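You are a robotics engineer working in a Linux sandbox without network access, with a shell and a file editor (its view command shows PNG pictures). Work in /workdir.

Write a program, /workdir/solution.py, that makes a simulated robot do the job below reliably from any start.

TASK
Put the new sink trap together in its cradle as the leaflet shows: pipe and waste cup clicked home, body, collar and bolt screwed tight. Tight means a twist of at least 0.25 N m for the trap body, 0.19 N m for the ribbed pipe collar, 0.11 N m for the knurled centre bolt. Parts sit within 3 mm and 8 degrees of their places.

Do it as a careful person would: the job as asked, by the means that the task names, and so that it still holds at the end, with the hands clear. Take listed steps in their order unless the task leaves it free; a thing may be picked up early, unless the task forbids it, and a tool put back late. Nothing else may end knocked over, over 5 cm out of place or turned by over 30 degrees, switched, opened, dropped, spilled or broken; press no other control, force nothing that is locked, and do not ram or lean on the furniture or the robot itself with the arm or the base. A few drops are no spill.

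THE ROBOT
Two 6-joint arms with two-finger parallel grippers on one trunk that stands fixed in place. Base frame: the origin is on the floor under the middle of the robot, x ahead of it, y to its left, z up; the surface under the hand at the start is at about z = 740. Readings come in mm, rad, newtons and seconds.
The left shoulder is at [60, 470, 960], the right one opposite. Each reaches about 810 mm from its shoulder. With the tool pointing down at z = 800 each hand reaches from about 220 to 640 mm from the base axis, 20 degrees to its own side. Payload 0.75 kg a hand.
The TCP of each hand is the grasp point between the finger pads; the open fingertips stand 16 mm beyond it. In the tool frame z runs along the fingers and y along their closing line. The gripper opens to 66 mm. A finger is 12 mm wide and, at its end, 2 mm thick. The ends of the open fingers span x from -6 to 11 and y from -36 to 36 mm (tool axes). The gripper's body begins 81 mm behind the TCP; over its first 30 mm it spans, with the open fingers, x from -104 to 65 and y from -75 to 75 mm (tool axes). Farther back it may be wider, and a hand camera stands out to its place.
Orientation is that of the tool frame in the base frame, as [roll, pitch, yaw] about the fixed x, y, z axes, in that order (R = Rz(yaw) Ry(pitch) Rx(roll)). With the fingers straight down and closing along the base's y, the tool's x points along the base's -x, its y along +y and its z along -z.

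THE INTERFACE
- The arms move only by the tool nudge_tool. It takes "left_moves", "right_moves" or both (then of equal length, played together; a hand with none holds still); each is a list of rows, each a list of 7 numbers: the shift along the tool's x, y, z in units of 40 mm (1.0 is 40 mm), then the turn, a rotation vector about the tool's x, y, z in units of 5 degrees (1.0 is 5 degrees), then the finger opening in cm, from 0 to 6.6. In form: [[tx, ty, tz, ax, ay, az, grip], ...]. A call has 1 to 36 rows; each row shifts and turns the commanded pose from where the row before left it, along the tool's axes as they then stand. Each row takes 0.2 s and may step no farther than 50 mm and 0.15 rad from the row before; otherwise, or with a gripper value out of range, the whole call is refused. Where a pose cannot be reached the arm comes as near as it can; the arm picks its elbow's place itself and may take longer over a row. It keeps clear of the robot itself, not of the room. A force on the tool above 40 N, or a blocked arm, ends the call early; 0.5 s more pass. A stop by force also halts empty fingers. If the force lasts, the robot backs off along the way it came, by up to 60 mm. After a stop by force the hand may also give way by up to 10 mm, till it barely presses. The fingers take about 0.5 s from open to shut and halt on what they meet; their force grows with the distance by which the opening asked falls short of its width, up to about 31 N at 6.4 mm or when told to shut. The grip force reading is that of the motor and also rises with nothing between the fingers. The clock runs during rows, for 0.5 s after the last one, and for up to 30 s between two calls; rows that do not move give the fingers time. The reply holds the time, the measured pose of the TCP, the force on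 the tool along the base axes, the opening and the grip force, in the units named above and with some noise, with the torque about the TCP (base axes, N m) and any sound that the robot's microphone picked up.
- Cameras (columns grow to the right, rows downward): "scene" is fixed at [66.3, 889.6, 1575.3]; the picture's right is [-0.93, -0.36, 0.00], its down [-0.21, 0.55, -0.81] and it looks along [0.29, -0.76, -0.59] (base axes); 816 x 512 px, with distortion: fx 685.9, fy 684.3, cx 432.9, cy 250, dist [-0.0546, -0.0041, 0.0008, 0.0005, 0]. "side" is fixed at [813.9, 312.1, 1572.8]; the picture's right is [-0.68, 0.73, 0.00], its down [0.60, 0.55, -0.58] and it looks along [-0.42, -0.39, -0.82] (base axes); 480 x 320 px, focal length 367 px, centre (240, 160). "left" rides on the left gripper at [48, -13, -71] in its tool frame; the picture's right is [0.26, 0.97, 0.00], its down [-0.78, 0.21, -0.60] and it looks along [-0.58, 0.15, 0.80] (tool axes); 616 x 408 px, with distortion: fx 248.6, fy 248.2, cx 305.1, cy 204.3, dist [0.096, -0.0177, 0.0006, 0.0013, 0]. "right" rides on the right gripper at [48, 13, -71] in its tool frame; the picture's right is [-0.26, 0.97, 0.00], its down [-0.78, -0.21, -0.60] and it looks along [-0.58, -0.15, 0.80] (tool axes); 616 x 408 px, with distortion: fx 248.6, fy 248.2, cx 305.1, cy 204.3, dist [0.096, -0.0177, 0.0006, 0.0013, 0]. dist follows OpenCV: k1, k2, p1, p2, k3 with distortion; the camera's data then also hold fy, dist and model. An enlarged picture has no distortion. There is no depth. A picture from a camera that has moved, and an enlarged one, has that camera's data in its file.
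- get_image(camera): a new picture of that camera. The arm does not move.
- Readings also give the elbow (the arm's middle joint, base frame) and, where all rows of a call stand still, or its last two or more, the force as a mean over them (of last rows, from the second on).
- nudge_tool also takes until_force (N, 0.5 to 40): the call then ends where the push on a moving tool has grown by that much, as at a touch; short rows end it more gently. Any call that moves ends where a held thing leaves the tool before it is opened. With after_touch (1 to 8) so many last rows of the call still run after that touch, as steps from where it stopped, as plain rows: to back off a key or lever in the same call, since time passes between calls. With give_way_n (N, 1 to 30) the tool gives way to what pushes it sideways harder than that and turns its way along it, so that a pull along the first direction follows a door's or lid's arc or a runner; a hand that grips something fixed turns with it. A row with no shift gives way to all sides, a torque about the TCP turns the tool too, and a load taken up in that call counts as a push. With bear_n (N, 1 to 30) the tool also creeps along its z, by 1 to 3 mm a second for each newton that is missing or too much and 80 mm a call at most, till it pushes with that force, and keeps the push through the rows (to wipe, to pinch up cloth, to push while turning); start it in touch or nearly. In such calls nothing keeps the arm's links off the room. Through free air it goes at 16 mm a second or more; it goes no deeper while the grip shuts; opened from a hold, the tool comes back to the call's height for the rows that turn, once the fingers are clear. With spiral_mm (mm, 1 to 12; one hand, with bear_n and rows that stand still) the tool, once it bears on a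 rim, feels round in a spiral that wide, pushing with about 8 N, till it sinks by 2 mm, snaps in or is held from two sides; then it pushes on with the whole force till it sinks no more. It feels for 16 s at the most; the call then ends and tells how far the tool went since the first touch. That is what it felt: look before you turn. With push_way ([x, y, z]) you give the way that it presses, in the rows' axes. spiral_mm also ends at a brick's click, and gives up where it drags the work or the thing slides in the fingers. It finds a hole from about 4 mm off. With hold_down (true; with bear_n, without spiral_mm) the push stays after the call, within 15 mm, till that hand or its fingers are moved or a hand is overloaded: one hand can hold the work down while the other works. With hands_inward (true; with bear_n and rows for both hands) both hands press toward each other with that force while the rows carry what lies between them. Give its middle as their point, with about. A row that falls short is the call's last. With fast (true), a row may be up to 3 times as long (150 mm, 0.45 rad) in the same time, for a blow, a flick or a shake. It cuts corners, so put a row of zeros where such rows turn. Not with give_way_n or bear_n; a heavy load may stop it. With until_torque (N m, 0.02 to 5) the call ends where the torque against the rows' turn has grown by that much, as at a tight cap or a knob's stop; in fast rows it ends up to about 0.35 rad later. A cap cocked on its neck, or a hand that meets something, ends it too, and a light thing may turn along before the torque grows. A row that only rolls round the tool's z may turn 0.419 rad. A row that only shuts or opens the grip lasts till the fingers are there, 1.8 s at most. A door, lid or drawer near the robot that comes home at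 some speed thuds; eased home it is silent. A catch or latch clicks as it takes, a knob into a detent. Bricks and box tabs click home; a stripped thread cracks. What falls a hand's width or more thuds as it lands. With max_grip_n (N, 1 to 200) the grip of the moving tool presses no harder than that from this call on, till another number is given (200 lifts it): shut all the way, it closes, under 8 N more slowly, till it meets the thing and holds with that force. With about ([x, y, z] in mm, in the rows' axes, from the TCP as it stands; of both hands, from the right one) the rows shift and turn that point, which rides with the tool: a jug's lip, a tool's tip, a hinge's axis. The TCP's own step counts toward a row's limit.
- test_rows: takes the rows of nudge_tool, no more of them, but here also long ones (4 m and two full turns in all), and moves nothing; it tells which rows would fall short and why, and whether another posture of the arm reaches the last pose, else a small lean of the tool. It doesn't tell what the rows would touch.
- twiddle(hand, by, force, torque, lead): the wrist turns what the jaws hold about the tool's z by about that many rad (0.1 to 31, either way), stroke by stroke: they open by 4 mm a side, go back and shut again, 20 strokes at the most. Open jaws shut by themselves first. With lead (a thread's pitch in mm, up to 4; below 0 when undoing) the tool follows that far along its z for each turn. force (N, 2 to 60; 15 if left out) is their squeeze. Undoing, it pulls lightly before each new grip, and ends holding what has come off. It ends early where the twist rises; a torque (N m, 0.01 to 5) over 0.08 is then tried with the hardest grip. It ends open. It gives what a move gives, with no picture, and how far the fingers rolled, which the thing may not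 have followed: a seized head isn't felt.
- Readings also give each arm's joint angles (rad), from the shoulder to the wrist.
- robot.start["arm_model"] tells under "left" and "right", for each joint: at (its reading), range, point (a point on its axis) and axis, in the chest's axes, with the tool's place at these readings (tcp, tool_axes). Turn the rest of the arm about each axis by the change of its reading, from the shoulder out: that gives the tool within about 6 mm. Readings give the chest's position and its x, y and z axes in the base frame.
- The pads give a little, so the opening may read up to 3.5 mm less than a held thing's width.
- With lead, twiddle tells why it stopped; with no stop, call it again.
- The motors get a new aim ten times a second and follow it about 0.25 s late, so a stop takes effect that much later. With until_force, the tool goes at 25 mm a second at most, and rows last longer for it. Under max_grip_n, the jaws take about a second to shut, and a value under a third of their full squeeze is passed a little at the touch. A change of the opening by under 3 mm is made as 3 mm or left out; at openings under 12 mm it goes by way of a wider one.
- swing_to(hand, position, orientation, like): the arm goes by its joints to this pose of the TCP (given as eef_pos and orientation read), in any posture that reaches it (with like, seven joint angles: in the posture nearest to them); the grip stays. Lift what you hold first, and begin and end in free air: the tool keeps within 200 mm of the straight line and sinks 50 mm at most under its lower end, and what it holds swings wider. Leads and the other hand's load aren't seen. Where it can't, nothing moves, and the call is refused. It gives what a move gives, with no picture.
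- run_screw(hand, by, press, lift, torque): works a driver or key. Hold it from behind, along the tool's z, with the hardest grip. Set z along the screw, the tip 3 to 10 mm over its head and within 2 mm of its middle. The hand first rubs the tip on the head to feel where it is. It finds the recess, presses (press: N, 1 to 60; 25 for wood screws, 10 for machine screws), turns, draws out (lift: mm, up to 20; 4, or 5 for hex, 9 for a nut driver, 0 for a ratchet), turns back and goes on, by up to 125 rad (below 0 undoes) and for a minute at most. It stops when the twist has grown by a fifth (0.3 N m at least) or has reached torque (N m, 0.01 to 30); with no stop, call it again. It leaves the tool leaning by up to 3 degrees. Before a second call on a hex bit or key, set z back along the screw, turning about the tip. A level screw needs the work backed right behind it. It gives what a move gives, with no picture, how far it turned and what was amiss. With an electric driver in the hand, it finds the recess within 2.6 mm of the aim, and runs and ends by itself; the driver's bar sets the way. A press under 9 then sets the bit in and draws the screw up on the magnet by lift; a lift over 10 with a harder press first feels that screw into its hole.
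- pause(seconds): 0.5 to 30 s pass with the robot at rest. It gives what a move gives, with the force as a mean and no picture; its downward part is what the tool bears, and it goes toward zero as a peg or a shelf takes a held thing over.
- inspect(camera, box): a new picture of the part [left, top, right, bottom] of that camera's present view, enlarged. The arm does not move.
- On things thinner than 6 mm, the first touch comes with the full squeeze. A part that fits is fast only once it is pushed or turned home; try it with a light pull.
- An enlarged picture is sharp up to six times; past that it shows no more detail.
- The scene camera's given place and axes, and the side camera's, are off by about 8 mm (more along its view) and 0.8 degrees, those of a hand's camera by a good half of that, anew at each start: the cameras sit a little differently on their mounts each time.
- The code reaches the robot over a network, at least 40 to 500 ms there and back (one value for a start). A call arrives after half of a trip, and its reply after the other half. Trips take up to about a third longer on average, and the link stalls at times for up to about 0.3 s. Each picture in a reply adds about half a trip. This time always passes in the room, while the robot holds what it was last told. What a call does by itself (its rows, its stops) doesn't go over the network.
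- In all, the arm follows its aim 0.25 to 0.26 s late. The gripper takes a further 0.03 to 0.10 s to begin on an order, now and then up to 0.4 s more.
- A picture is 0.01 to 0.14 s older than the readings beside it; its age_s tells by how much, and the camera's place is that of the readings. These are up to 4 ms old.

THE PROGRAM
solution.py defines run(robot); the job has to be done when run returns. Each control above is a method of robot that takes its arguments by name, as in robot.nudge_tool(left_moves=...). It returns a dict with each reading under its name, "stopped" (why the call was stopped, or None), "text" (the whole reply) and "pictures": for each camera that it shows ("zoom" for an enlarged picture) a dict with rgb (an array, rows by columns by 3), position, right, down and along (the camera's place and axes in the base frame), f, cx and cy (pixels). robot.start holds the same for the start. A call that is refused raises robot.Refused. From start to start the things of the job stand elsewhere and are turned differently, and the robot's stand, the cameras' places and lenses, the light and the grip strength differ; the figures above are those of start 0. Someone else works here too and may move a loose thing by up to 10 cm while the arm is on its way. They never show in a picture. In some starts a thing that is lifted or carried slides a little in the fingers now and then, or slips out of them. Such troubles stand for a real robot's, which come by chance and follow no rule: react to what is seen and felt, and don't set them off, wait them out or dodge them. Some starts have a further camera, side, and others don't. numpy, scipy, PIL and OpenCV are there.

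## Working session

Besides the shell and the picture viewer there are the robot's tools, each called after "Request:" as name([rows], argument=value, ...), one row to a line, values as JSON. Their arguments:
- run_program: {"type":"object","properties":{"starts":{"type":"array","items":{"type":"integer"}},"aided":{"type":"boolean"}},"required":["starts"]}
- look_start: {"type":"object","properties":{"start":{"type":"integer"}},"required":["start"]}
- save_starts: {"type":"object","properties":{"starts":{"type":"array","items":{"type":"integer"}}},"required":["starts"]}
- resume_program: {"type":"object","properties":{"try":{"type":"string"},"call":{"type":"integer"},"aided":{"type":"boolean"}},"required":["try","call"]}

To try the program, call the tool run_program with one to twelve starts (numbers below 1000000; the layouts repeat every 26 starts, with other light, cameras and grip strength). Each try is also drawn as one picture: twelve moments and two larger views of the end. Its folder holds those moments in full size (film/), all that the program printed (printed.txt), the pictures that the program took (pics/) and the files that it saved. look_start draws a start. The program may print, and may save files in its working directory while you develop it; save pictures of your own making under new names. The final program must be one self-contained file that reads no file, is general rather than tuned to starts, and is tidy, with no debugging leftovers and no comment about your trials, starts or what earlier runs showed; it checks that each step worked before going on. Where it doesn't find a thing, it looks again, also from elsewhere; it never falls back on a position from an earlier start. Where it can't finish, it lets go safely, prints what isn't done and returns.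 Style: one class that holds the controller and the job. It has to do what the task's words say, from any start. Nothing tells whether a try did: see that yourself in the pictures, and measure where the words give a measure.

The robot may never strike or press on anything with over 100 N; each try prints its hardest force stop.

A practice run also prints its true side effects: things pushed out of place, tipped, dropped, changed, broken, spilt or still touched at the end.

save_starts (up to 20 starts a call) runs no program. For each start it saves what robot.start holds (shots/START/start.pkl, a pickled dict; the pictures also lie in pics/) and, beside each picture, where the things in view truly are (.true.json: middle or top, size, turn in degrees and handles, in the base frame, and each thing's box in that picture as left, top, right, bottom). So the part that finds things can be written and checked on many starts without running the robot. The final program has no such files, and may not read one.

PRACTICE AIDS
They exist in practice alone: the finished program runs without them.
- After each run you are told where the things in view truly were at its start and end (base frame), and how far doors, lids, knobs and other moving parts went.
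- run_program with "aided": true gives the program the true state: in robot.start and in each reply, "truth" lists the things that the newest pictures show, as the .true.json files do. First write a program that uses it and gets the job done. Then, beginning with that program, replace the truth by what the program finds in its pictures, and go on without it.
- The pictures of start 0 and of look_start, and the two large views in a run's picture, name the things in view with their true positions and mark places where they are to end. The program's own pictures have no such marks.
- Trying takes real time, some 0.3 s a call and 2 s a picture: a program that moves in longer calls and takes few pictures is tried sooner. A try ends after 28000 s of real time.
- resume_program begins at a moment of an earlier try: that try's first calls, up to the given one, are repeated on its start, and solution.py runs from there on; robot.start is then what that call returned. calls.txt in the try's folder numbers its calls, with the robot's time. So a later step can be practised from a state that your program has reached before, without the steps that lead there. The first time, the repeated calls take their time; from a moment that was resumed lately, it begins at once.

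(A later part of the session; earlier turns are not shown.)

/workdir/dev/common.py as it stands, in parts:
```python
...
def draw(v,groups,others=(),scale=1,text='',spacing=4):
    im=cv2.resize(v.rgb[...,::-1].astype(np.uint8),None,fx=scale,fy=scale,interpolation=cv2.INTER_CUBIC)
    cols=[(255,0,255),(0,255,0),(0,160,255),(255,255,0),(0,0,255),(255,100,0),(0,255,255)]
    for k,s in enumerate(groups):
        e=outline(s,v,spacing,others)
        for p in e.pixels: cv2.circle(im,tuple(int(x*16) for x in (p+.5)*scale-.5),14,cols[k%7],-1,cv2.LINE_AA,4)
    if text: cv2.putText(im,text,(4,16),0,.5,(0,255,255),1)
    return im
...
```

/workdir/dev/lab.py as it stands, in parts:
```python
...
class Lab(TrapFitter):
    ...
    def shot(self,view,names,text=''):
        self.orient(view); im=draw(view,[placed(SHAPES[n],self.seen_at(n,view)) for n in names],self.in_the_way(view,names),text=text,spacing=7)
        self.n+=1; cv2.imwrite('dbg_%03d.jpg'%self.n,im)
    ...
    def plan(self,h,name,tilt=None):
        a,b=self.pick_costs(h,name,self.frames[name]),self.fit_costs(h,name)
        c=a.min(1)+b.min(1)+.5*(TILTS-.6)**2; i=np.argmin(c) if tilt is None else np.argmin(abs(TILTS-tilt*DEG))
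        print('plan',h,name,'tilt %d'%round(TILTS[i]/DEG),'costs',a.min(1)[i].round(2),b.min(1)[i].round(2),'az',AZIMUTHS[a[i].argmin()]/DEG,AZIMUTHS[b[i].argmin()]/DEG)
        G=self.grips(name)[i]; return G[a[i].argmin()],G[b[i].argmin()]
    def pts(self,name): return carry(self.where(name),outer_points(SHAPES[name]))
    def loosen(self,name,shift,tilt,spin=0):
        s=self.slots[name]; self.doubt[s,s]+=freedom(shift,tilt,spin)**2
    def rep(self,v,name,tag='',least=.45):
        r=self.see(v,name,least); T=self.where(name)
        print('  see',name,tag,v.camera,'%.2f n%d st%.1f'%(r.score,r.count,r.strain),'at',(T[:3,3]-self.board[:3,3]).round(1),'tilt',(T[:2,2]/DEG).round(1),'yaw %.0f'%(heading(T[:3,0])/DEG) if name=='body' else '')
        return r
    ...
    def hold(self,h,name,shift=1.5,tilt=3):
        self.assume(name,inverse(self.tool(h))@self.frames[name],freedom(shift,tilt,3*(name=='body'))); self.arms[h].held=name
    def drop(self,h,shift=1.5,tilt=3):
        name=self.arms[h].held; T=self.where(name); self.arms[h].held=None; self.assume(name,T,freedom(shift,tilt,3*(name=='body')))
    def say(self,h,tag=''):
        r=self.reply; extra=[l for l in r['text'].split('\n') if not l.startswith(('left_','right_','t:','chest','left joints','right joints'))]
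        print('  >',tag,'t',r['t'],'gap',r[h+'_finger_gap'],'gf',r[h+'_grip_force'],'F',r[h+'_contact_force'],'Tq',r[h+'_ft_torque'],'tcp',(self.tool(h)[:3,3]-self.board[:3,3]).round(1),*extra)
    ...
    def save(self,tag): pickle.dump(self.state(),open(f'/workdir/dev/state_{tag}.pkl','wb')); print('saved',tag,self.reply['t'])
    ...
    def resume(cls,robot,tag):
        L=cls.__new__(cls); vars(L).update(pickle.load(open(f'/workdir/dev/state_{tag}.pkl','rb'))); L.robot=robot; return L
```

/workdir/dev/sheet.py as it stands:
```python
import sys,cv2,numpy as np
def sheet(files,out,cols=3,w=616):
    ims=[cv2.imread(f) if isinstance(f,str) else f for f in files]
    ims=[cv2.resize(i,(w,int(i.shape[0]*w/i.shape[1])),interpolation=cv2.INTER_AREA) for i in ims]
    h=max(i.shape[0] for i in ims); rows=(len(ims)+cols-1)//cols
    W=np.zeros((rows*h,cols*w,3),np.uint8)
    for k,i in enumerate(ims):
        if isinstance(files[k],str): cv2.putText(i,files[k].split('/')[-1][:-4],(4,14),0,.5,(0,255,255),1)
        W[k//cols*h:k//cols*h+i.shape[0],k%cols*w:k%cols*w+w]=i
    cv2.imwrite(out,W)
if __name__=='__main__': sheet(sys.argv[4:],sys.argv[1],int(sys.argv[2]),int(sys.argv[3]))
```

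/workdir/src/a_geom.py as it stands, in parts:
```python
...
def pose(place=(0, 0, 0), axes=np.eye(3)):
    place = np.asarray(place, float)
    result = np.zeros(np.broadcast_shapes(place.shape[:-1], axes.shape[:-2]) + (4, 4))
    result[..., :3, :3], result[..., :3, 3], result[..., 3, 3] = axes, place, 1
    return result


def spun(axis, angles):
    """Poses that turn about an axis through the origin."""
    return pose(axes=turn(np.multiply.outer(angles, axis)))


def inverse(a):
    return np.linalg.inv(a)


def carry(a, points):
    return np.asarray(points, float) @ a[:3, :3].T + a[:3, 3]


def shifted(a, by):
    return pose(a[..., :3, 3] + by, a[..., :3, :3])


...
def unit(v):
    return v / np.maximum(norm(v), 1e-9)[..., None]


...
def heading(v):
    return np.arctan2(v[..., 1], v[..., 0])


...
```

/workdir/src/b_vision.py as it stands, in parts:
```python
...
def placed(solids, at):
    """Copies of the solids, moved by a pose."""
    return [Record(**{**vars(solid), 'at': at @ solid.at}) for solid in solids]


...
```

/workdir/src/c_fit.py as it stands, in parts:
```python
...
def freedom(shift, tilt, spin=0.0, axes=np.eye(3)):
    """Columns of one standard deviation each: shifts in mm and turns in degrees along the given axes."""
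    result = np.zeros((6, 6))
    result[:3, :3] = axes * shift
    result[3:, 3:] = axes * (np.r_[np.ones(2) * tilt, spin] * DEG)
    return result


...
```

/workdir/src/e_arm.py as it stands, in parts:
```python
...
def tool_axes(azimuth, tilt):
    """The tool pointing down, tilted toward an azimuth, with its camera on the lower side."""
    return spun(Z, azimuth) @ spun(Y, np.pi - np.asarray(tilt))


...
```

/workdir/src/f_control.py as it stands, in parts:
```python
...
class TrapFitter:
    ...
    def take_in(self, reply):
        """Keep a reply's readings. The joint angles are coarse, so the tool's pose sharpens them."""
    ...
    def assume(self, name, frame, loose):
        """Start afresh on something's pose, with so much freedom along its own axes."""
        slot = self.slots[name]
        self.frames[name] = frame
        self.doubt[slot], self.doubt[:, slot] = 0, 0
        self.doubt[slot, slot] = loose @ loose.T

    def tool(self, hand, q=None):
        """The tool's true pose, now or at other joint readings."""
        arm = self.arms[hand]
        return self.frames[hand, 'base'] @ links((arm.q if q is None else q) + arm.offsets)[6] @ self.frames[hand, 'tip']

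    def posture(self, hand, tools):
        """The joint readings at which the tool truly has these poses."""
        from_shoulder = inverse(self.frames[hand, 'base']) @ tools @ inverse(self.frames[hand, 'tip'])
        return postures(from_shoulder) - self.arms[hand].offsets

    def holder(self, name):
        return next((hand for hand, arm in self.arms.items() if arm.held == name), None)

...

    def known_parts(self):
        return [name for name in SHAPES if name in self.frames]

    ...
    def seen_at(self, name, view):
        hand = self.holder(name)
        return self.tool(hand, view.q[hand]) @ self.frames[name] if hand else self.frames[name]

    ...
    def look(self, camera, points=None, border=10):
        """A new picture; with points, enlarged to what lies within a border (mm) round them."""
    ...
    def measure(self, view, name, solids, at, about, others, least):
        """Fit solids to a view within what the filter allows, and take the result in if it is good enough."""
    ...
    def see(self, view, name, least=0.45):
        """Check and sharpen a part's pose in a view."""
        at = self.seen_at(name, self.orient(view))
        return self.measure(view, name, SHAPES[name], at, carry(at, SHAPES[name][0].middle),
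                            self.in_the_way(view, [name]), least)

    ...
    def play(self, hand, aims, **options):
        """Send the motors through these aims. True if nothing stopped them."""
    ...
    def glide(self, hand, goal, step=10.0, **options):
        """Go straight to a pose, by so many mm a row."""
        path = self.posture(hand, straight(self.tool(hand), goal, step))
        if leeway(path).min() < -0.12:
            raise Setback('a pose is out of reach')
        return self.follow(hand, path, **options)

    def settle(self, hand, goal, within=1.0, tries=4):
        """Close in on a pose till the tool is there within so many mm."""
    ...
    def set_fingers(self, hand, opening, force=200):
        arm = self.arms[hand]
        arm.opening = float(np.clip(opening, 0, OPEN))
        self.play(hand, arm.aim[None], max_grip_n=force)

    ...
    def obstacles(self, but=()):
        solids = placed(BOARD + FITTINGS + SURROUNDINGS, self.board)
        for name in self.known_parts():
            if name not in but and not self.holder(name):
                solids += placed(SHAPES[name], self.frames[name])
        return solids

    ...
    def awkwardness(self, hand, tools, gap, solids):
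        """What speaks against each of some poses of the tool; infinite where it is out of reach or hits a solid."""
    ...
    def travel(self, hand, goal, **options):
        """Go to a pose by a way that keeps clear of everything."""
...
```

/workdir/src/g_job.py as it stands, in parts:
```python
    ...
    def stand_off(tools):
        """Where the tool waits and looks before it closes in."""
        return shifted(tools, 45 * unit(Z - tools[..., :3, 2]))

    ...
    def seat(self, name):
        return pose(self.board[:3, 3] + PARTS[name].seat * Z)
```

View /tmp/s.jpg

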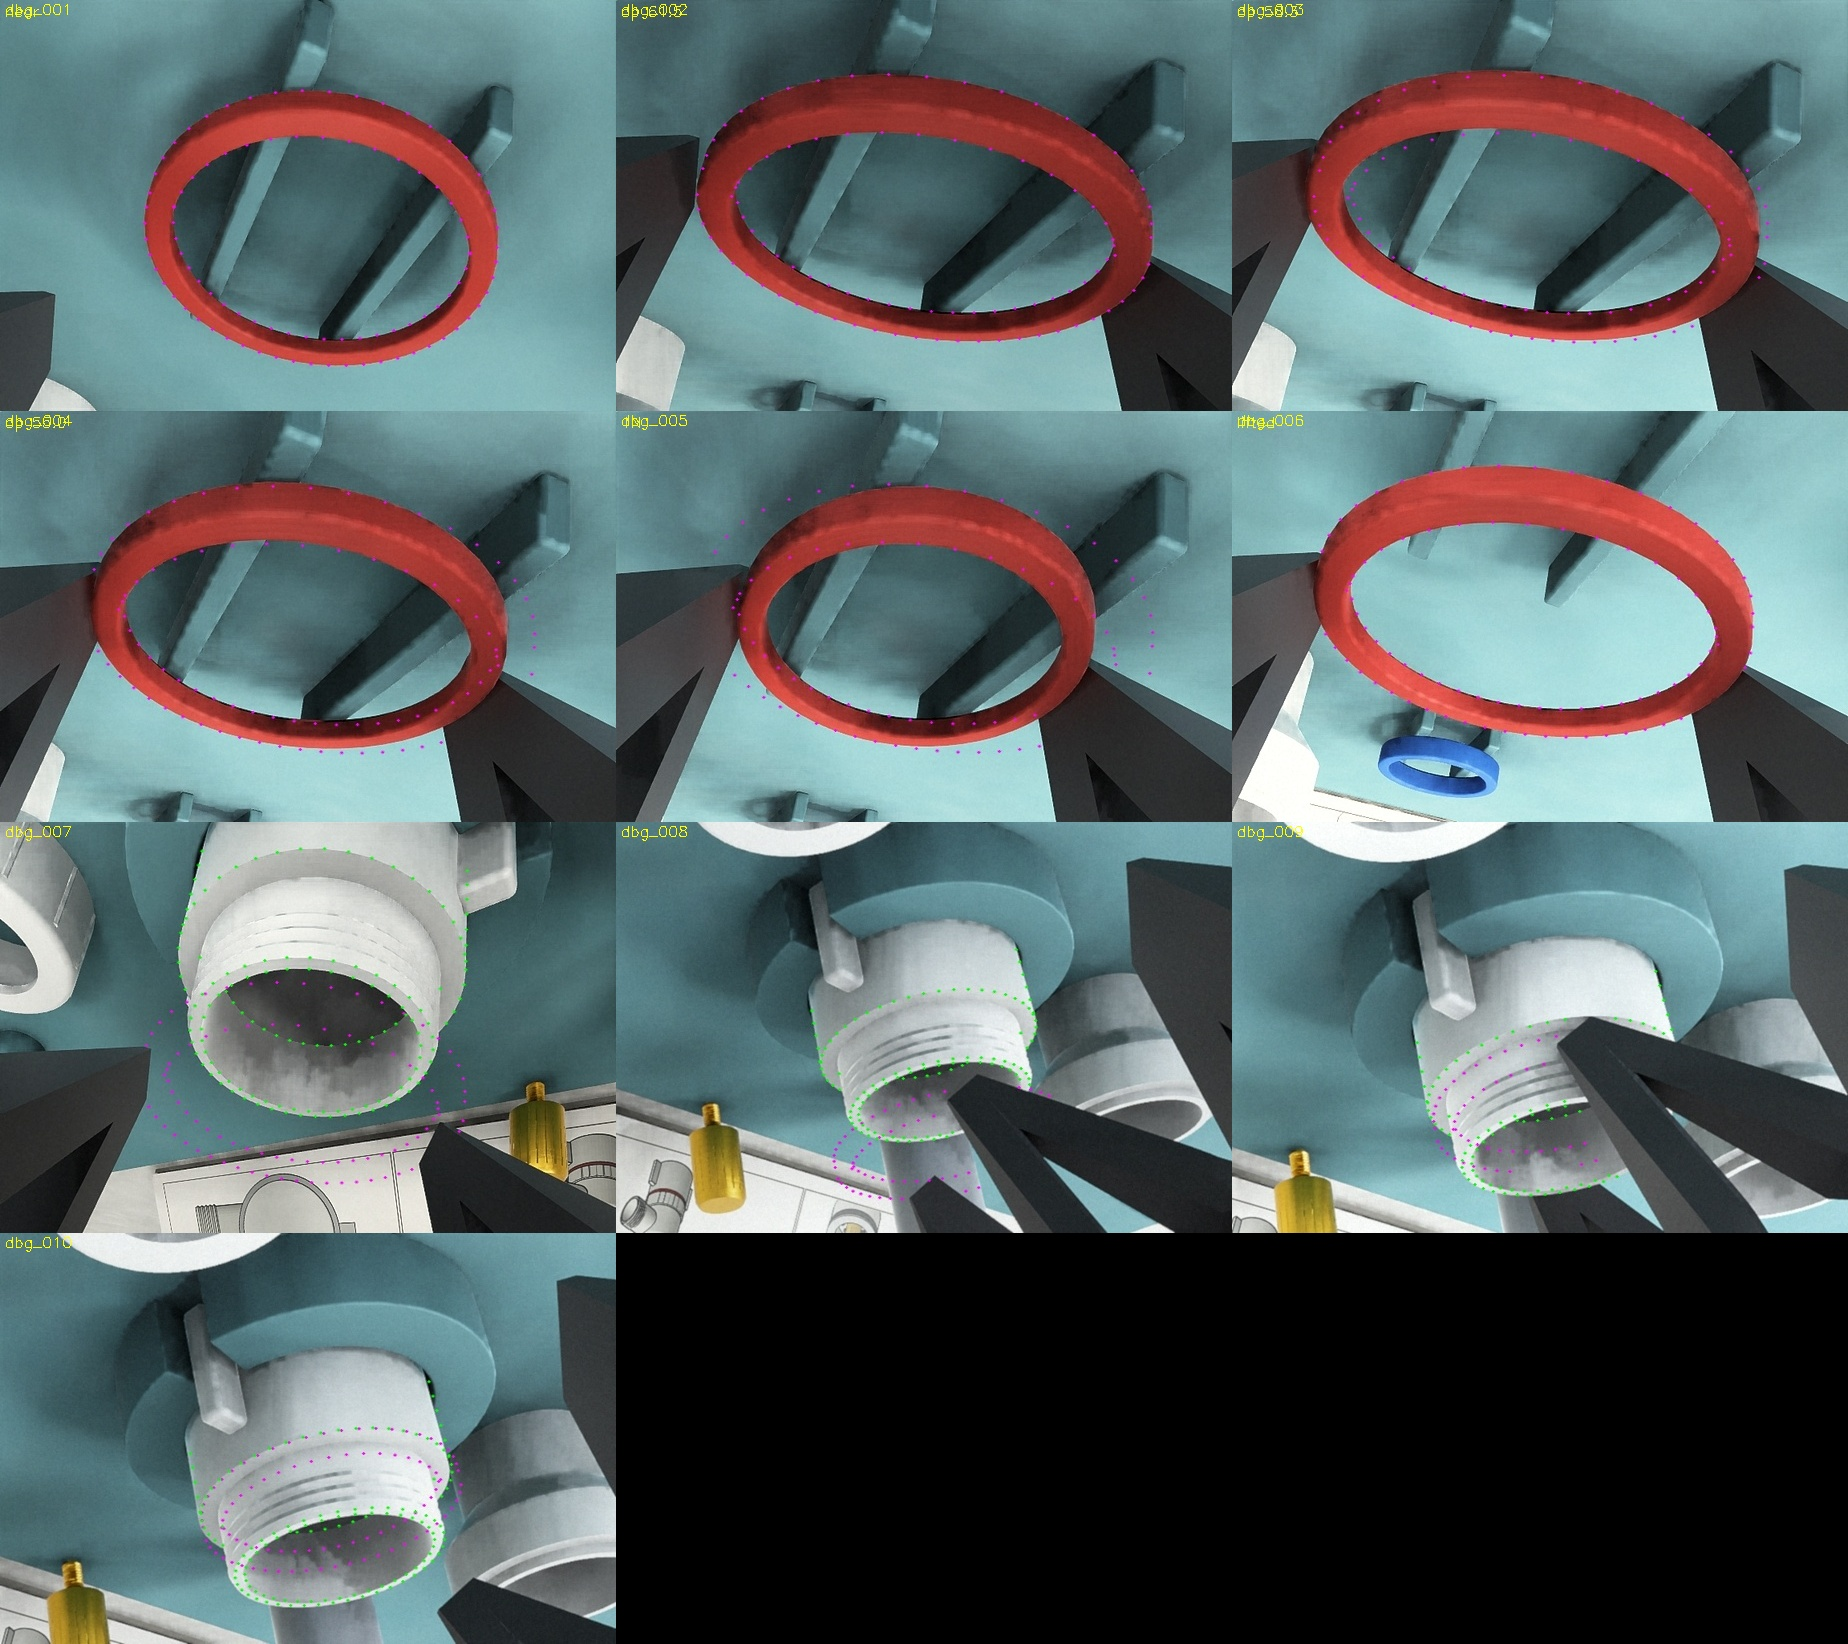

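```bash
cd /workdir; python - <<'E'
import re
p='src/f_control.py'; s=open(p).read()
s=s.replace('''    def known_parts(self):''','''    def shape(self, name):
        """A part's solids; a rubber ring is squashed by the fingers that hold it."""
        hand = self.holder(name)
        if not hand or name not in RAILS:
            return SHAPES[name]
        line = unit(self.frames[name][1, :3] * (1, 1, 0))
        squash = max(0, 1 - self.arms[hand].gap / PARTS[name].width)
        return placed(SHAPES[name], pose(axes=np.eye(3) - squash * np.outer(line, line)))

    def known_parts(self):''')
s=s.replace("return self.measure(view, name, SHAPES[name], at,","return self.measure(view, name, self.shape(name), at,")
open(p,'w').write(s)
p='dev/lab.py'; s=open(p).read()
s=s.replace("draw(view,[placed(SHAPES[n],self.seen_at(n,view))","draw(view,[placed(self.shape(n),self.seen_at(n,view))")
s+='''    def both(self,cam,names,text='',least=.45):
        v=self.look(cam,np.concatenate([self.pts(n) for n in names]))
        r=[self.rep(v,n,text,least) for n in names]; self.shot(v,names,text); return r
'''
open(p,'w').write(s)
E
cat > solution.py <<'E'
import sys; sys.path.insert(0,'/workdir/dev')
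from lab import *
def run(robot):
    L=Lab.resume(robot,'seal0'); h='left'; o='right'
    G,G2=L.plan(h,'seal')
    L.set_fingers(h,53); L.say(h,'53'); L.hold(h,'seal')
    L.glide(h,shifted(L.tool(h),30*Z)); L.both(h,['seal'],'lift')
    goal=lambda up: shifted(L.seat('seal'),up*Z)@G2@inverse(G)@G@inverse(G)@G@inverse(L.frames['seal']@G)@inverse(G)@G if 0 else shifted(L.seat('seal'),up*Z)@G2@inverse(G)@inverse(L.frames['seal'])
    L.travel(h,goal(26),rest=2); L.loosen('bowl',.5,.3); L.loosen('seal',.5,1); L.say(h,'above')
    L.both(h,['bowl','seal']); L.both(o,['bowl','seal'])
    L.settle(h,goal(19),.7); L.say(h); L.save('seal1')
    for up in (15,11,7,3):
        L.glide(h,goal(up),2); L.say(h,'down %d'%up); L.loosen('seal',1.5,3); L.both(h,['bowl','seal'])
    L.set_fingers(h,66); L.say(h,'open'); L.drop(h,3,3); L.glide(h,L.stand_off(L.tool(h)))
    L.both(o,['bowl','seal']); L.both(h,['bowl','seal'])
    L.save('seal2')
E
```

```text
(no output)
```

Request:
resume_program(try="012_start0", call=5, aided=true)

```text
start 0: the program ran to its end; ended at 33 s after 19 calls; force stops 0; side effects: none; picture: runs/013_start0/film.png
truly, at the start (base frame, mm): red bowl seal middle [400.0, 135.0, 761.0], turned -90.0 degrees; blue pipe washer middle [535.0, 155.0, 762.0], turned -90.0 degrees; black waste gasket middle [395.0, -180.0, 761.0], turned -90.0 degrees; waste flange middle [432.0, -384.0, 752.0], turned 83.0 degrees; domed stopper middle [621.0, -272.0, 761.0], turned 25.0 degrees; trap body middle [351.0, 257.0, 790.0], turned 91.0 degrees; tail pipe middle [581.0, 76.0, 797.0], turned -137.0 degrees; ribbed pipe collar middle [489.0, -90.0, 761.0], turned -108.0 degrees; waste cup middle [511.0, 87.0, 773.0], turned -76.0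 degrees; knurled centre bolt middle [635.0, 23.0, 770.0], turned -77.0 degrees; trap bowl middle [525.0, -5.0, 778.0], turned -90.0 degrees; teal trap board middle [480.0, -5.0, 755.0], turned -90.0 degrees
truly, at the end (base frame, mm): red bowl seal middle [401.0, 136.0, 761.0], turned -93.0 degrees; blue pipe washer middle [535.0, 155.0, 762.0], turned -90.0 degrees; black waste gasket middle [395.0, -180.0, 761.0], turned -90.0 degrees; waste flange middle [432.0, -384.0, 752.0], turned 83.0 degrees; domed stopper middle [621.0, -272.0, 761.0], turned 25.0 degrees; trap body middle [351.0, 257.0, 790.0], turned 91.0 degrees; tail pipe middle [581.0, 76.0, 797.0], turned -137.0 degrees; ribbed pipe collar middle [489.0, -90.0, 761.0], turned -108.0 degrees; waste cup middle [511.0, 87.0, 773.0], turned -76.0 degrees; knurled centre bolt middle [635.0, 23.0, 770.0], turned -77.0 degrees; trap bowl middle [525.0, -5.0, 778.0], turned -90.0 degrees; teal trap board middle [480.0, -5.0, 755.0], turned -90.0 degrees; leaflet middle [762.0, -7.0, 873.0], turned -91.0 degrees
plan left seal tilt 35 costs 1.35 1.22 az 7.499999999999999 315.0
  > 53 t 15.0 gap 53.1 gf 1.0 F [-0.4, 2.3, 2.7] Tq [0.03, 0.02, 0.01] tcp [-127.   139.4   20.8]
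  see seal lift left 0.74 n233 st19.8 at [-125.3  139.6   30.4] tilt [0.2 1. ] 
  > above t 22.2 gap 53.1 gf 0.0 F [-0.7, -0.6, 2.2] Tq [0.05, 0.06, -0.01] tcp [-2.9  2.  85.2]
  see bowl  left 0.79 n282 st0.9 at [-0.1 -0.1  0. ] tilt [ 0.1 -0.1] 
  see seal  left 0.01 n233 st0.0 at [-0.5  1.3 67.4] tilt [-0.3 -0.1] 
  see bowl  right 0.74 n272 st4.3 at [-0.3 -0.7 -0. ] tilt [-0.  -0.1] 
  see seal  right 0.02 n151 st0.0 at [-0.8  0.9 67.4] tilt [-0.3 -0.1] 
  >  t 23.9 gap 53.1 gf 0.0 F [-3.7, 2.5, 1.1] Tq [0.09, 0.06, 0.0] tcp [-1.2  1.4 76.6]
saved seal1 23.9
  > down 15 t 25.4 gap 53.1 gf 0.0 F [1.0, -1.0, 1.1] Tq [0.08, 0.07, -0.01] tcp [-1.4  1.6 73. ]
  see bowl  left 0.83 n320 st0.4 at [-0.3 -0.7 -0. ] tilt [-0.  -0.1] 
  see seal  left 0.05 n185 st5.0 at [ 0.1 -0.2 54.7] tilt [-0.3  0.2] 
  > down 11 t 26.8 gap 53.1 gf 0.0 F [-4.5, 4.7, 1.5] Tq [-0.05, -0.02, 0.03] tcp [-1.3  1.7 69.2]
  see bowl  left 0.82 n328 st2.4 at [-0.3 -0.7 -0. ] tilt [-0.  -0.1] 
  see seal  left 0.05 n177 st1.5 at [ 0.   0.2 51. ] tilt [ 0.  -0.1] 
  > down 7 t 28.2 gap 53.1 gf 0.1 F [-2.4, 2.3, 1.0] Tq [-0.02, -0.02, -0.01] tcp [-2.4  2.5 63.2]
  see bowl  left 0.83 n311 st0.7 at [-0.3 -0.7 -0. ] tilt [ 0.  -0.1] 
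  see seal  left 0.04 n95 st0.3 at [-1.   0.8 44.9] tilt [ 0.4 -0.3] 
  > down 3 t 29.6 gap 53.1 gf 0.1 F [0.8, -1.2, 0.8] Tq [0.07, 0.11, 0.0] tcp [-0.6  1.1 62. ]
  see bowl  left 0.82 n317 st1.0 at [-0.3 -0.7  0. ] tilt [ 0.  -0.1] 
  see seal  left 0.06 n62 st0.6 at [ 1.  -0.6 43.7] tilt [-0.4  0. ] 
  > open t 30.9 gap 66.1 gf 0.1 F [-1.1, 1.2, 0.8] Tq [0.04, 0.07, 0.01] tcp [-1.5  1.6 60.4]
  see bowl  right 0.74 n308 st1.3 at [-0.4 -0.8  0. ] tilt [-0.  -0.1] 
  see seal  right 0.04 n127 st0.4 at [-0.   0.  42.1] tilt [-0.1 -0.2] 
  see bowl  left 0.75 n323 st3.9 at [-0.4 -0.7 -0. ] tilt [-0.1 -0. ] 
  see seal  left 0.04 n108 st0.6 at [-0.   0.  42.1] tilt [-0.1 -0.2] 
saved seal2 32.6
```

```bash
cd /workdir; ls runs/013_start0 runs/013_start0/film; cat runs/013_start0/calls.txt | head -12; python dev/sheet.py /tmp/s.jpg 3 616 runs/013_start0/dbg_002.jpg runs/013_start0/film/0[1-5]*.png
```

```text
runs/013_start0:
calls.txt
dbg_002.jpg
dbg_003.jpg
dbg_004.jpg
dbg_005.jpg
dbg_006.jpg
dbg_007.jpg
dbg_008.jpg
dbg_009.jpg
dbg_010.jpg
film
film.png
pics
printed.txt
solution.py

runs/013_start0/film:
00_0s.png
01_0s.png
02_8s.png
03_8s.png
04_14s.png
05_14s.png
06_22s.png
07_22s.png
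08_28s.png
09_28s.png
10_33s.png
11_33s.png
1 7.9 s nudge_tool
2 8.0 s get_image
3 11.3 s nudge_tool
4 11.4 s inspect
5 13.7 s nudge_tool
6 15.0 s nudge_tool
7 16.6 s nudge_tool
8 16.7 s inspect
9 22.2 s nudge_tool
10 22.3 s inspect
11 22.6 s inspect
12 23.9 s nudge_tool
```

View /tmp/s.jpg

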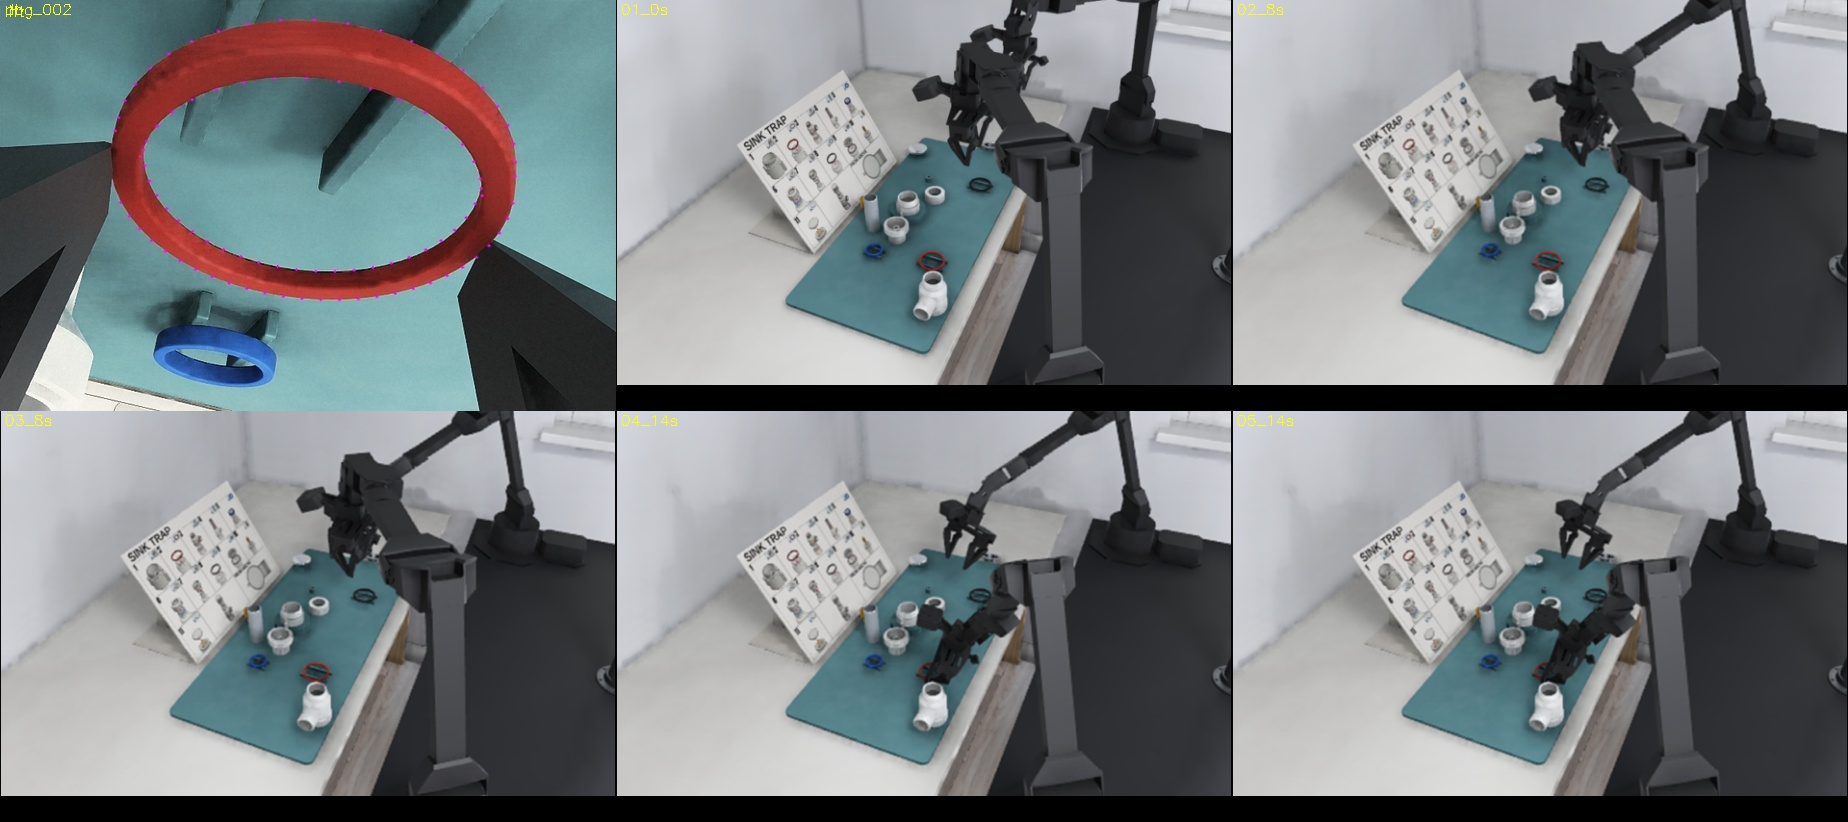

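```bash
cd /workdir; cat > solution.py <<'E'
import sys; sys.path.insert(0,'/workdir/dev')
from lab import *
def run(robot):
    L=Lab.resume(robot,'seal0'); h='left'; o='right'
    import lab
    PARTS['seal'].width=1
    L.glide(h,shifted(L.tool(h),25*Z)); L.set_fingers(h,16)
    G=spun(Z,7.5*DEG)@pose((0,27.45,-3))@tool_axes(0,35*DEG)@pose((-8,0,-16))
    T=L.frames['seal']@G
    L.glide(h,shifted(T,15*Z),rest=2); L.both(h,['seal']); T=L.frames['seal']@G; L.glide(h,T,4,rest=2); L.settle(h,T,1); L.say(h,'at wall')
    L.both(h,['seal'],'before')
    L.set_fingers(h,0); L.say(h,'shut'); L.hold(h,'seal'); L.both(h,['seal'],'shut')
    L.glide(h,shifted(L.tool(h),30*Z)); L.loosen('seal',1,4); L.both(h,['seal'],'lift'); print(L.frames['seal'].round(2))
    for k in range(2):
        L.take_in(robot.pause(seconds=5)); L.say(h); L.loosen('seal',1,4); L.both(h,['seal'],'wait'); print(L.frames['seal'].round(2))
    L.save('seal1')
E
```

```text
(no output)
```

Request:
resume_program(try="012_start0", call=5)

```text
start 0: the program ran to its end; ended at 37 s after 16 calls; force stops 0; side effects: trap seal is still touched; picture: runs/014_start0/film.png
truly, at the start (base frame, mm): red bowl seal middle [400.0, 135.0, 761.0], turned -90.0 degrees; blue pipe washer middle [535.0, 155.0, 762.0], turned -90.0 degrees; black waste gasket middle [395.0, -180.0, 761.0], turned -90.0 degrees; waste flange middle [432.0, -384.0, 752.0], turned 83.0 degrees; domed stopper middle [621.0, -272.0, 761.0], turned 25.0 degrees; trap body middle [351.0, 257.0, 790.0], turned 91.0 degrees; tail pipe middle [581.0, 76.0, 797.0], turned -137.0 degrees; ribbed pipe collar middle [489.0, -90.0, 761.0], turned -108.0 degrees; waste cup middle [511.0, 87.0, 773.0], turned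 -76.0 degrees; knurled centre bolt middle [635.0, 23.0, 770.0], turned -77.0 degrees; trap bowl middle [525.0, -5.0, 778.0], turned -90.0 degrees; teal trap board middle [480.0, -5.0, 755.0], turned -90.0 degrees
truly, at the end (base frame, mm): red bowl seal middle [399.0, 132.0, 798.0], turned -88.0 degrees; blue pipe washer middle [535.0, 155.0, 762.0], turned -90.0 degrees; black waste gasket middle [395.0, -180.0, 761.0], turned -90.0 degrees; waste flange middle [432.0, -384.0, 752.0], turned 83.0 degrees; domed stopper middle [621.0, -272.0, 761.0], turned 25.0 degrees; trap body middle [351.0, 257.0, 790.0], turned 91.0 degrees; tail pipe middle [581.0, 76.0, 797.0], turned -137.0 degrees; ribbed pipe collar middle [489.0, -90.0, 761.0], turned -108.0 degrees; waste cup middle [511.0, 87.0, 773.0], turned -76.0 degrees; knurled centre bolt middle [635.0, 23.0, 770.0], turned -77.0 degrees; teal trap board middle [480.0, -5.0, 755.0], turned -90.0 degrees; trap bowl middle [525.0, -5.0, 778.0], turned -90.0 degrees; leaflet middle [762.0, -7.0, 873.0], turned -91.0 degrees
  see seal  left 0.84 n209 st2.8 at [-124.7  140.6    9. ] tilt [-0.  0.] 
  > at wall t 22.3 gap 15.7 gf 0.0 F [-0.6, 1.9, -1.9] Tq [0.0, 0.06, -0.02] tcp [-130.6  167.9   22.9]
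  see seal before left 0.83 n170 st1.1 at [-124.7  140.7    9. ] tilt [0. 0.] 
  > shut t 23.4 gap 3.8 gf 31.1 F [0.4, 0.2, 0.1] Tq [0.05, -0.04, 0.02] tcp [-130.4  167.    24.9]
  see seal shut left 0.83 n140 st6.5 at [-123.1  140.4   12. ] tilt [-0.8  3.2] 
  see seal lift left 0.84 n140 st0.0 at [-124.8  138.1   43.9] tilt [-0.8  3.6] 
[[ -0.82  -0.07  -0.57   4.26]
 [ -0.13   0.99   0.06 -27.25]
 [  0.56   0.12  -0.82  12.69]
 [  0.     0.     0.     1.  ]]
  >  t 31.0 gap 3.8 gf 30.9 F [1.4, -1.6, -2.6] Tq [-0.05, 0.02, -0.04] tcp [-132.   164.3   57.7]
  see seal wait left 0.85 n140 st0.0 at [-124.9  137.6   45.1] tilt [-0.8  3.5] 
[[ -0.82  -0.08  -0.57   4.4 ]
 [ -0.13   0.99   0.05 -27.23]
 [  0.56   0.12  -0.82  12.68]
 [  0.     0.     0.     1.  ]]
  >  t 36.8 gap 3.8 gf 31.0 F [1.1, -0.7, -1.3] Tq [-0.05, -0.03, -0.01] tcp [-131.8  164.    59.1]
  see seal wait left 0.85 n141 st0.0 at [-124.7  137.3   46.4] tilt [-0.8  3.5] 
[[ -0.82  -0.08  -0.57   4.48]
 [ -0.13   0.99   0.05 -27.22]
 [  0.56   0.11  -0.82  12.75]
 [  0.     0.     0.     1.  ]]
saved seal1 36.8
```

```bash
cd /workdir; d=$(ls -d runs/* | tail -1); python dev/sheet.py /tmp/s.jpg 3 500 $d/dbg_*.jpg; tail -1 $d/calls.txt
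```

```text
21 36.8 s inspect
```

View /tmp/s.jpg

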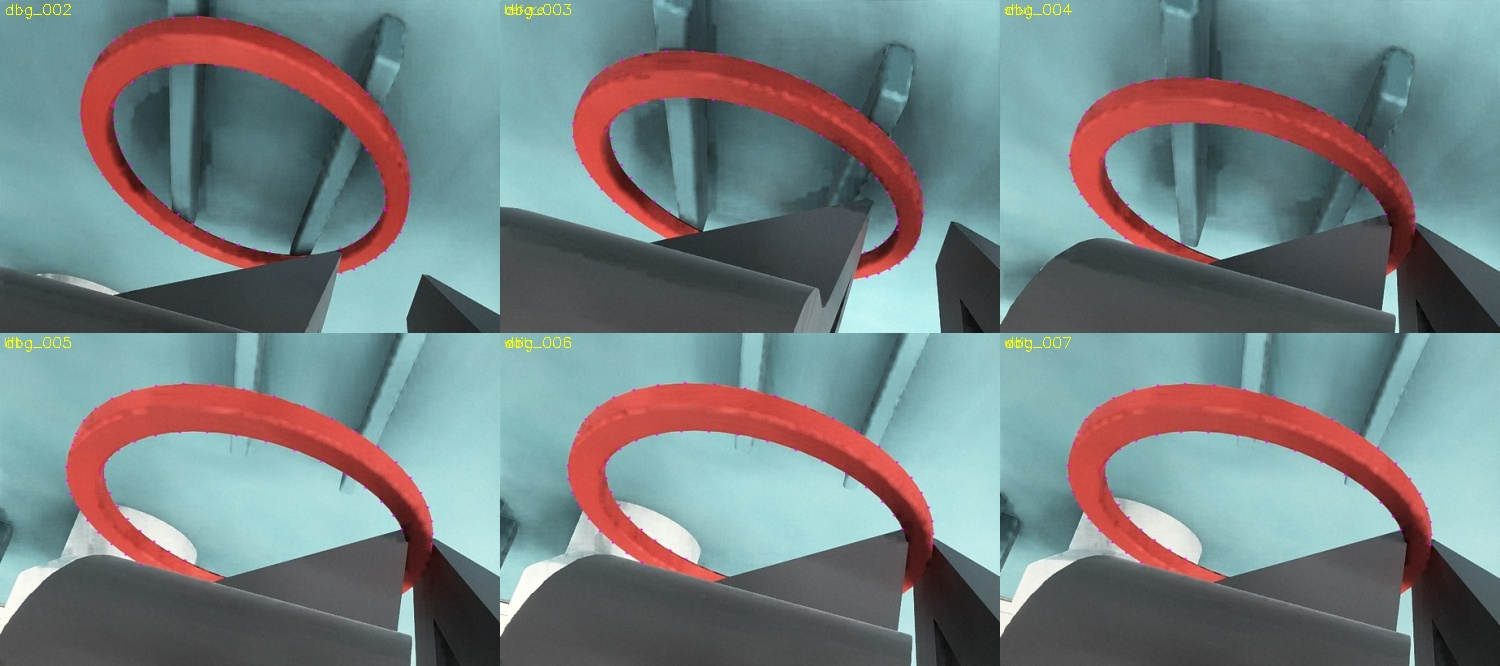

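```bash
cd /workdir; cat > solution.py <<'E'
import sys; sys.path.insert(0,'/workdir/dev')
from lab import *
def run(robot):
    L=Lab.resume(robot,'seal1'); h='left'; o='right'
    PARTS['seal'].width=1
    def goal(up,out=0,tilt=6):
        F=L.frames['seal']; side=unit(carry(inverse(F),(3,0,14))*(1,1,0))
        S=spun(Z,-50*DEG); R=S@pose(-out*side)@spun(np.cross(side,Z),tilt*DEG)
        return pose(L.frames['bowl'][:3,3]+up*Z)@R@inverse(F)
    L.travel(h,goal(70,1),rest=2); L.loosen('bowl',.5,.3); L.loosen('seal',.3,1); L.say(h,'above')
    L.both(h,['bowl','seal']); L.both(o,['bowl','seal'])
    L.settle(h,goal(61,1),.7); L.say(h); L.save('seal2')
    L.glide(h,goal(56,.5),2); L.say(h,'down'); L.loosen('seal',.3,1); L.both(h,['bowl','seal']); L.both(o,['bowl','seal'])
    L.drop(h,6,8); L.set_fingers(h,14); L.say(h,'open'); L.both(o,['bowl','seal']); L.glide(h,L.stand_off(L.tool(h)))
    L.assume('seal',L.seat('seal'),freedom(1,2)); L.both(o,['bowl','seal']); L.both(h,['bowl','seal'])
    L.save('seal3')
E
cat > dev/last.sh <<'E'
#!/bin/bash
# usage: last.sh cols width  -> sheet of the newest run's dbg pictures
d=$(ls -d /workdir/runs/* | tail -1); python /workdir/dev/sheet.py /tmp/s.jpg ${1:-4} ${2:-420} $d/dbg_*.jpg; echo $d; tail -${3:-1} $d/calls.txt
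E
chmod +x dev/last.sh
```

```text
(no output)
```

Request:
resume_program(try="014_start0", call=21)

```text
start 0: the program ran to its end; ended at 50 s after 13 calls; force stops 0; side effects: none; picture: runs/015_start0/film.png
truly, at the start (base frame, mm): red bowl seal middle [400.0, 135.0, 761.0], turned -90.0 degrees; blue pipe washer middle [535.0, 155.0, 762.0], turned -90.0 degrees; black waste gasket middle [395.0, -180.0, 761.0], turned -90.0 degrees; waste flange middle [432.0, -384.0, 752.0], turned 83.0 degrees; domed stopper middle [621.0, -272.0, 761.0], turned 25.0 degrees; trap body middle [351.0, 257.0, 790.0], turned 91.0 degrees; tail pipe middle [581.0, 76.0, 797.0], turned -137.0 degrees; ribbed pipe collar middle [489.0, -90.0, 761.0], turned -108.0 degrees; waste cup middle [511.0, 87.0, 773.0], turned -76.0 degrees; knurled centre bolt middle [635.0, 23.0, 770.0], turned -77.0 degrees; trap bowl middle [525.0, -5.0, 778.0], turned -90.0 degrees; teal trap board middle [480.0, -5.0, 755.0], turned -90.0 degrees
truly, at the end (base frame, mm): red bowl seal middle [525.0, -5.0, 801.0], turned -140.0 degrees; blue pipe washer middle [535.0, 155.0, 762.0], turned -90.0 degrees; black waste gasket middle [395.0, -180.0, 761.0], turned -90.0 degrees; waste flange middle [432.0, -384.0, 752.0], turned 83.0 degrees; domed stopper middle [621.0, -272.0, 761.0], turned 25.0 degrees; trap body middle [351.0, 257.0, 790.0], turned 91.0 degrees; tail pipe middle [581.0, 76.0, 797.0], turned -137.0 degrees; ribbed pipe collar middle [489.0, -90.0, 761.0], turned -108.0 degrees; waste cup middle [511.0, 87.0, 773.0], turned -76.0 degrees; knurled centre bolt middle [635.0, 23.0, 770.0], turned -77.0 degrees; trap bowl middle [525.0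, -5.0, 778.0], turned -89.0 degrees; teal trap board middle [480.0, -5.0, 755.0], turned -90.0 degrees; leaflet middle [762.0, -7.0, 873.0], turned -91.0 degrees
  > above t 41.6 gap 2.9 gf 31.2 F [-3.2, 4.5, 1.9] Tq [0.1, 0.05, -0.01] tcp [14.3 21.1 85.7]
  see bowl  left 0.83 n261 st0.2 at [ 0.  -0.1  0. ] tilt [ 0.1 -0.1] 
  see seal  left 0.33 n140 st6.1 at [ 0.3  0.8 68.7] tilt [-4.5 -4.2] 
  see bowl  right 0.72 n299 st4.5 at [-0.3 -0.6 -0. ] tilt [-0.1 -0.1] 
  see seal  right 0.80 n212 st64.5 at [-0.1  0.3 68.6] tilt [-4.5 -4.2] 
  >  t 44.5 gap 2.9 gf 30.5 F [4.9, -5.6, -1.5] Tq [0.01, 0.02, -0.02] tcp [12.6 19.5 77.5]
saved seal2 44.5
  > down t 46.1 gap 2.9 gf 30.7 F [-1.8, 1.7, 3.7] Tq [-0.03, 0.05, 0.05] tcp [13.9 19.8 76.5]
  see bowl  left 0.79 n197 st20.0 at [-0.3 -0.6 -0. ] tilt [-0.  -0.1] 
  see seal  left 0.86 n137 st35.0 at [-1.8 -0.5 58.9] tilt [ 1.1 -7.5] 
  see bowl  right 0.68 n257 st2.1 at [-0.2 -0.6  0.1] tilt [-0.1 -0.1] 
  see seal  right 0.81 n211 st9.5 at [-2.3  0.1 59.3] tilt [ 1.1 -7.5] 
  > open t 47.5 gap 13.9 gf 0.4 F [-0.9, -0.2, 1.2] Tq [0.05, 0.08, 0.03] tcp [13.6 21.  72.4]
  see bowl  right 0.77 n211 st3.0 at [-0.2 -0.5  0.1] tilt [-0.1 -0. ] 
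  see seal  right 0.87 n129 st11.2 at [ 0.1  0.4 48.7] tilt [-16.5   6.2] 
  see bowl  right 0.73 n307 st9.3 at [-0.1 -0.6  0.1] tilt [-0.1 -0. ] 
  see seal  right 0.19 n98 st1.3 at [ 0.  0. 40.] tilt [0. 0.] 
  see bowl  left 0.76 n276 st3.3 at [-0.1 -0.6  0.1] tilt [-0.1 -0. ] 
  see seal  left 0.32 n77 st9.9 at [ 0.  0. 40.] tilt [0. 0.] 
saved seal3 49.7
```

```bash
/workdir/dev/last.sh 4 420 16
```

```text
/workdir/runs/015_start0
19 31.1 s inspect
20 36.8 s pause
21 36.8 s inspect
22 41.6 s nudge_tool
23 41.7 s inspect
24 42.0 s inspect
25 43.3 s nudge_tool
26 44.5 s nudge_tool
27 46.1 s nudge_tool
28 46.2 s inspect
29 46.4 s inspect
30 47.5 s nudge_tool
31 47.6 s inspect
32 49.7 s nudge_tool
33 49.7 s inspect
34 50.0 s inspect
```

View /tmp/s.jpg

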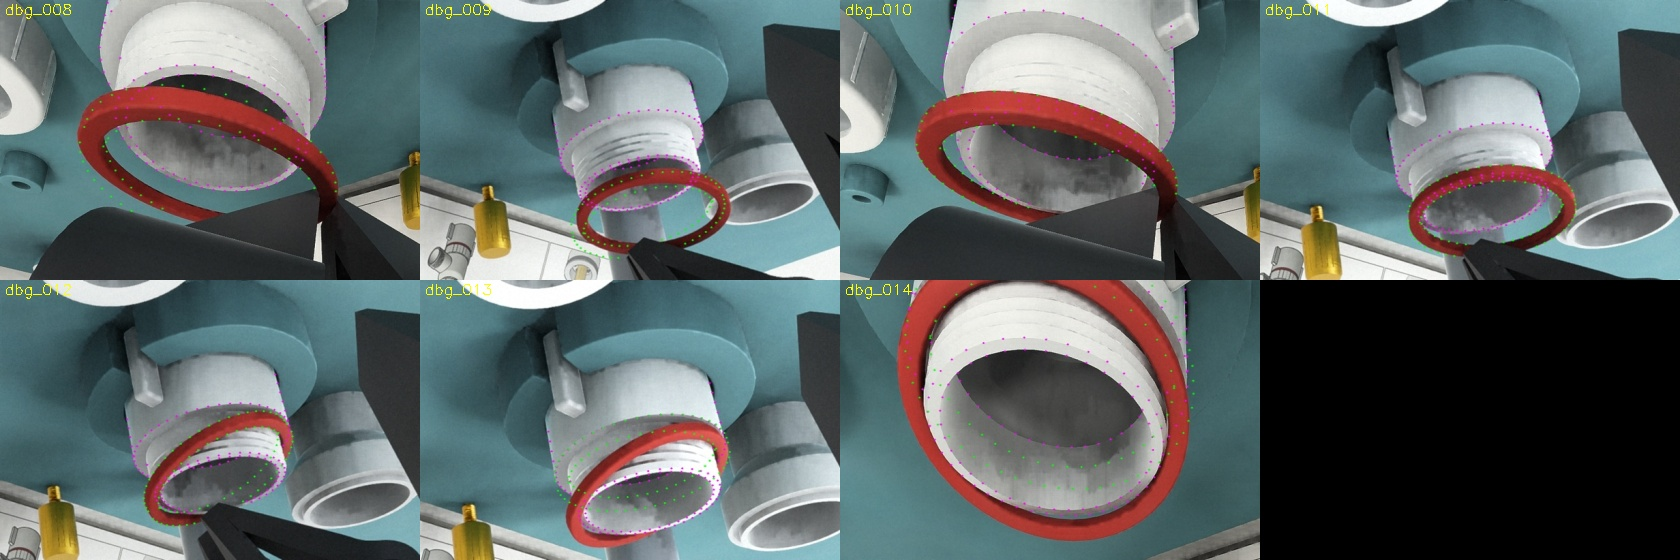

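```bash
cd /workdir; cat > solution.py <<'E'
import sys; sys.path.insert(0,'/workdir/dev')
from lab import *
def run(robot):
    L=Lab.resume(robot,'seal3'); h='left'; o='right'
    L.assume('seal',shifted(L.seat('seal'),8*Z),freedom(4,10)); L.both(o,['seal'])
    ax=L.frames['seal'][:3,2]; high=heading(-ax)
    tips=pose(L.frames['bowl'][:3,3]+43.5*Z)@tool_axes(AZIMUTHS,TILTS[:,None])@pose((-8,0,-16))
    c=L.awkwardness(h,tips,53,L.obstacles(['bowl','seal']))+6*np.cos(AZIMUTHS-high)**2+TILTS[:,None]
    i=np.unravel_index(c.argmin(),c.shape); print(TILTS[i[0]]/DEG,AZIMUTHS[i[1]]/DEG,high/DEG,c.min()); T=tips[i]
    L.arms[h].opening=53; L.travel(h,shifted(T,30*Z),rest=2); L.both(h,['bowl','seal']); L.settle(h,shifted(T,20*Z),.8); L.say(h)
    for up in (10,4,1,-2):
        L.glide(h,shifted(T,up*Z),2); L.say(h,'up %d tip %.1f'%(up,carry(L.tool(h),(8,0,16))[2]-750))
    aim0=L.arms[h].aim; t0=L.tool(h,aim0)
    for d in (3,6,9,12):
        L.play(h,L.posture(h,shifted(t0,-d*Z))[None].repeat(3,0)); L.say(h,'press %d tip %.1f'%(d,carry(L.tool(h),(8,0,16))[2]-750))
    L.both(o,['bowl'])
    L.play(h,aim0[None]); L.glide(h,shifted(T,40*Z))
    L.assume('seal',L.seat('seal'),freedom(1,2)); L.both(o,['bowl','seal']); L.both(h,['bowl','seal'])
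    L.save('seal4')
E
```

```text
(no output)
```

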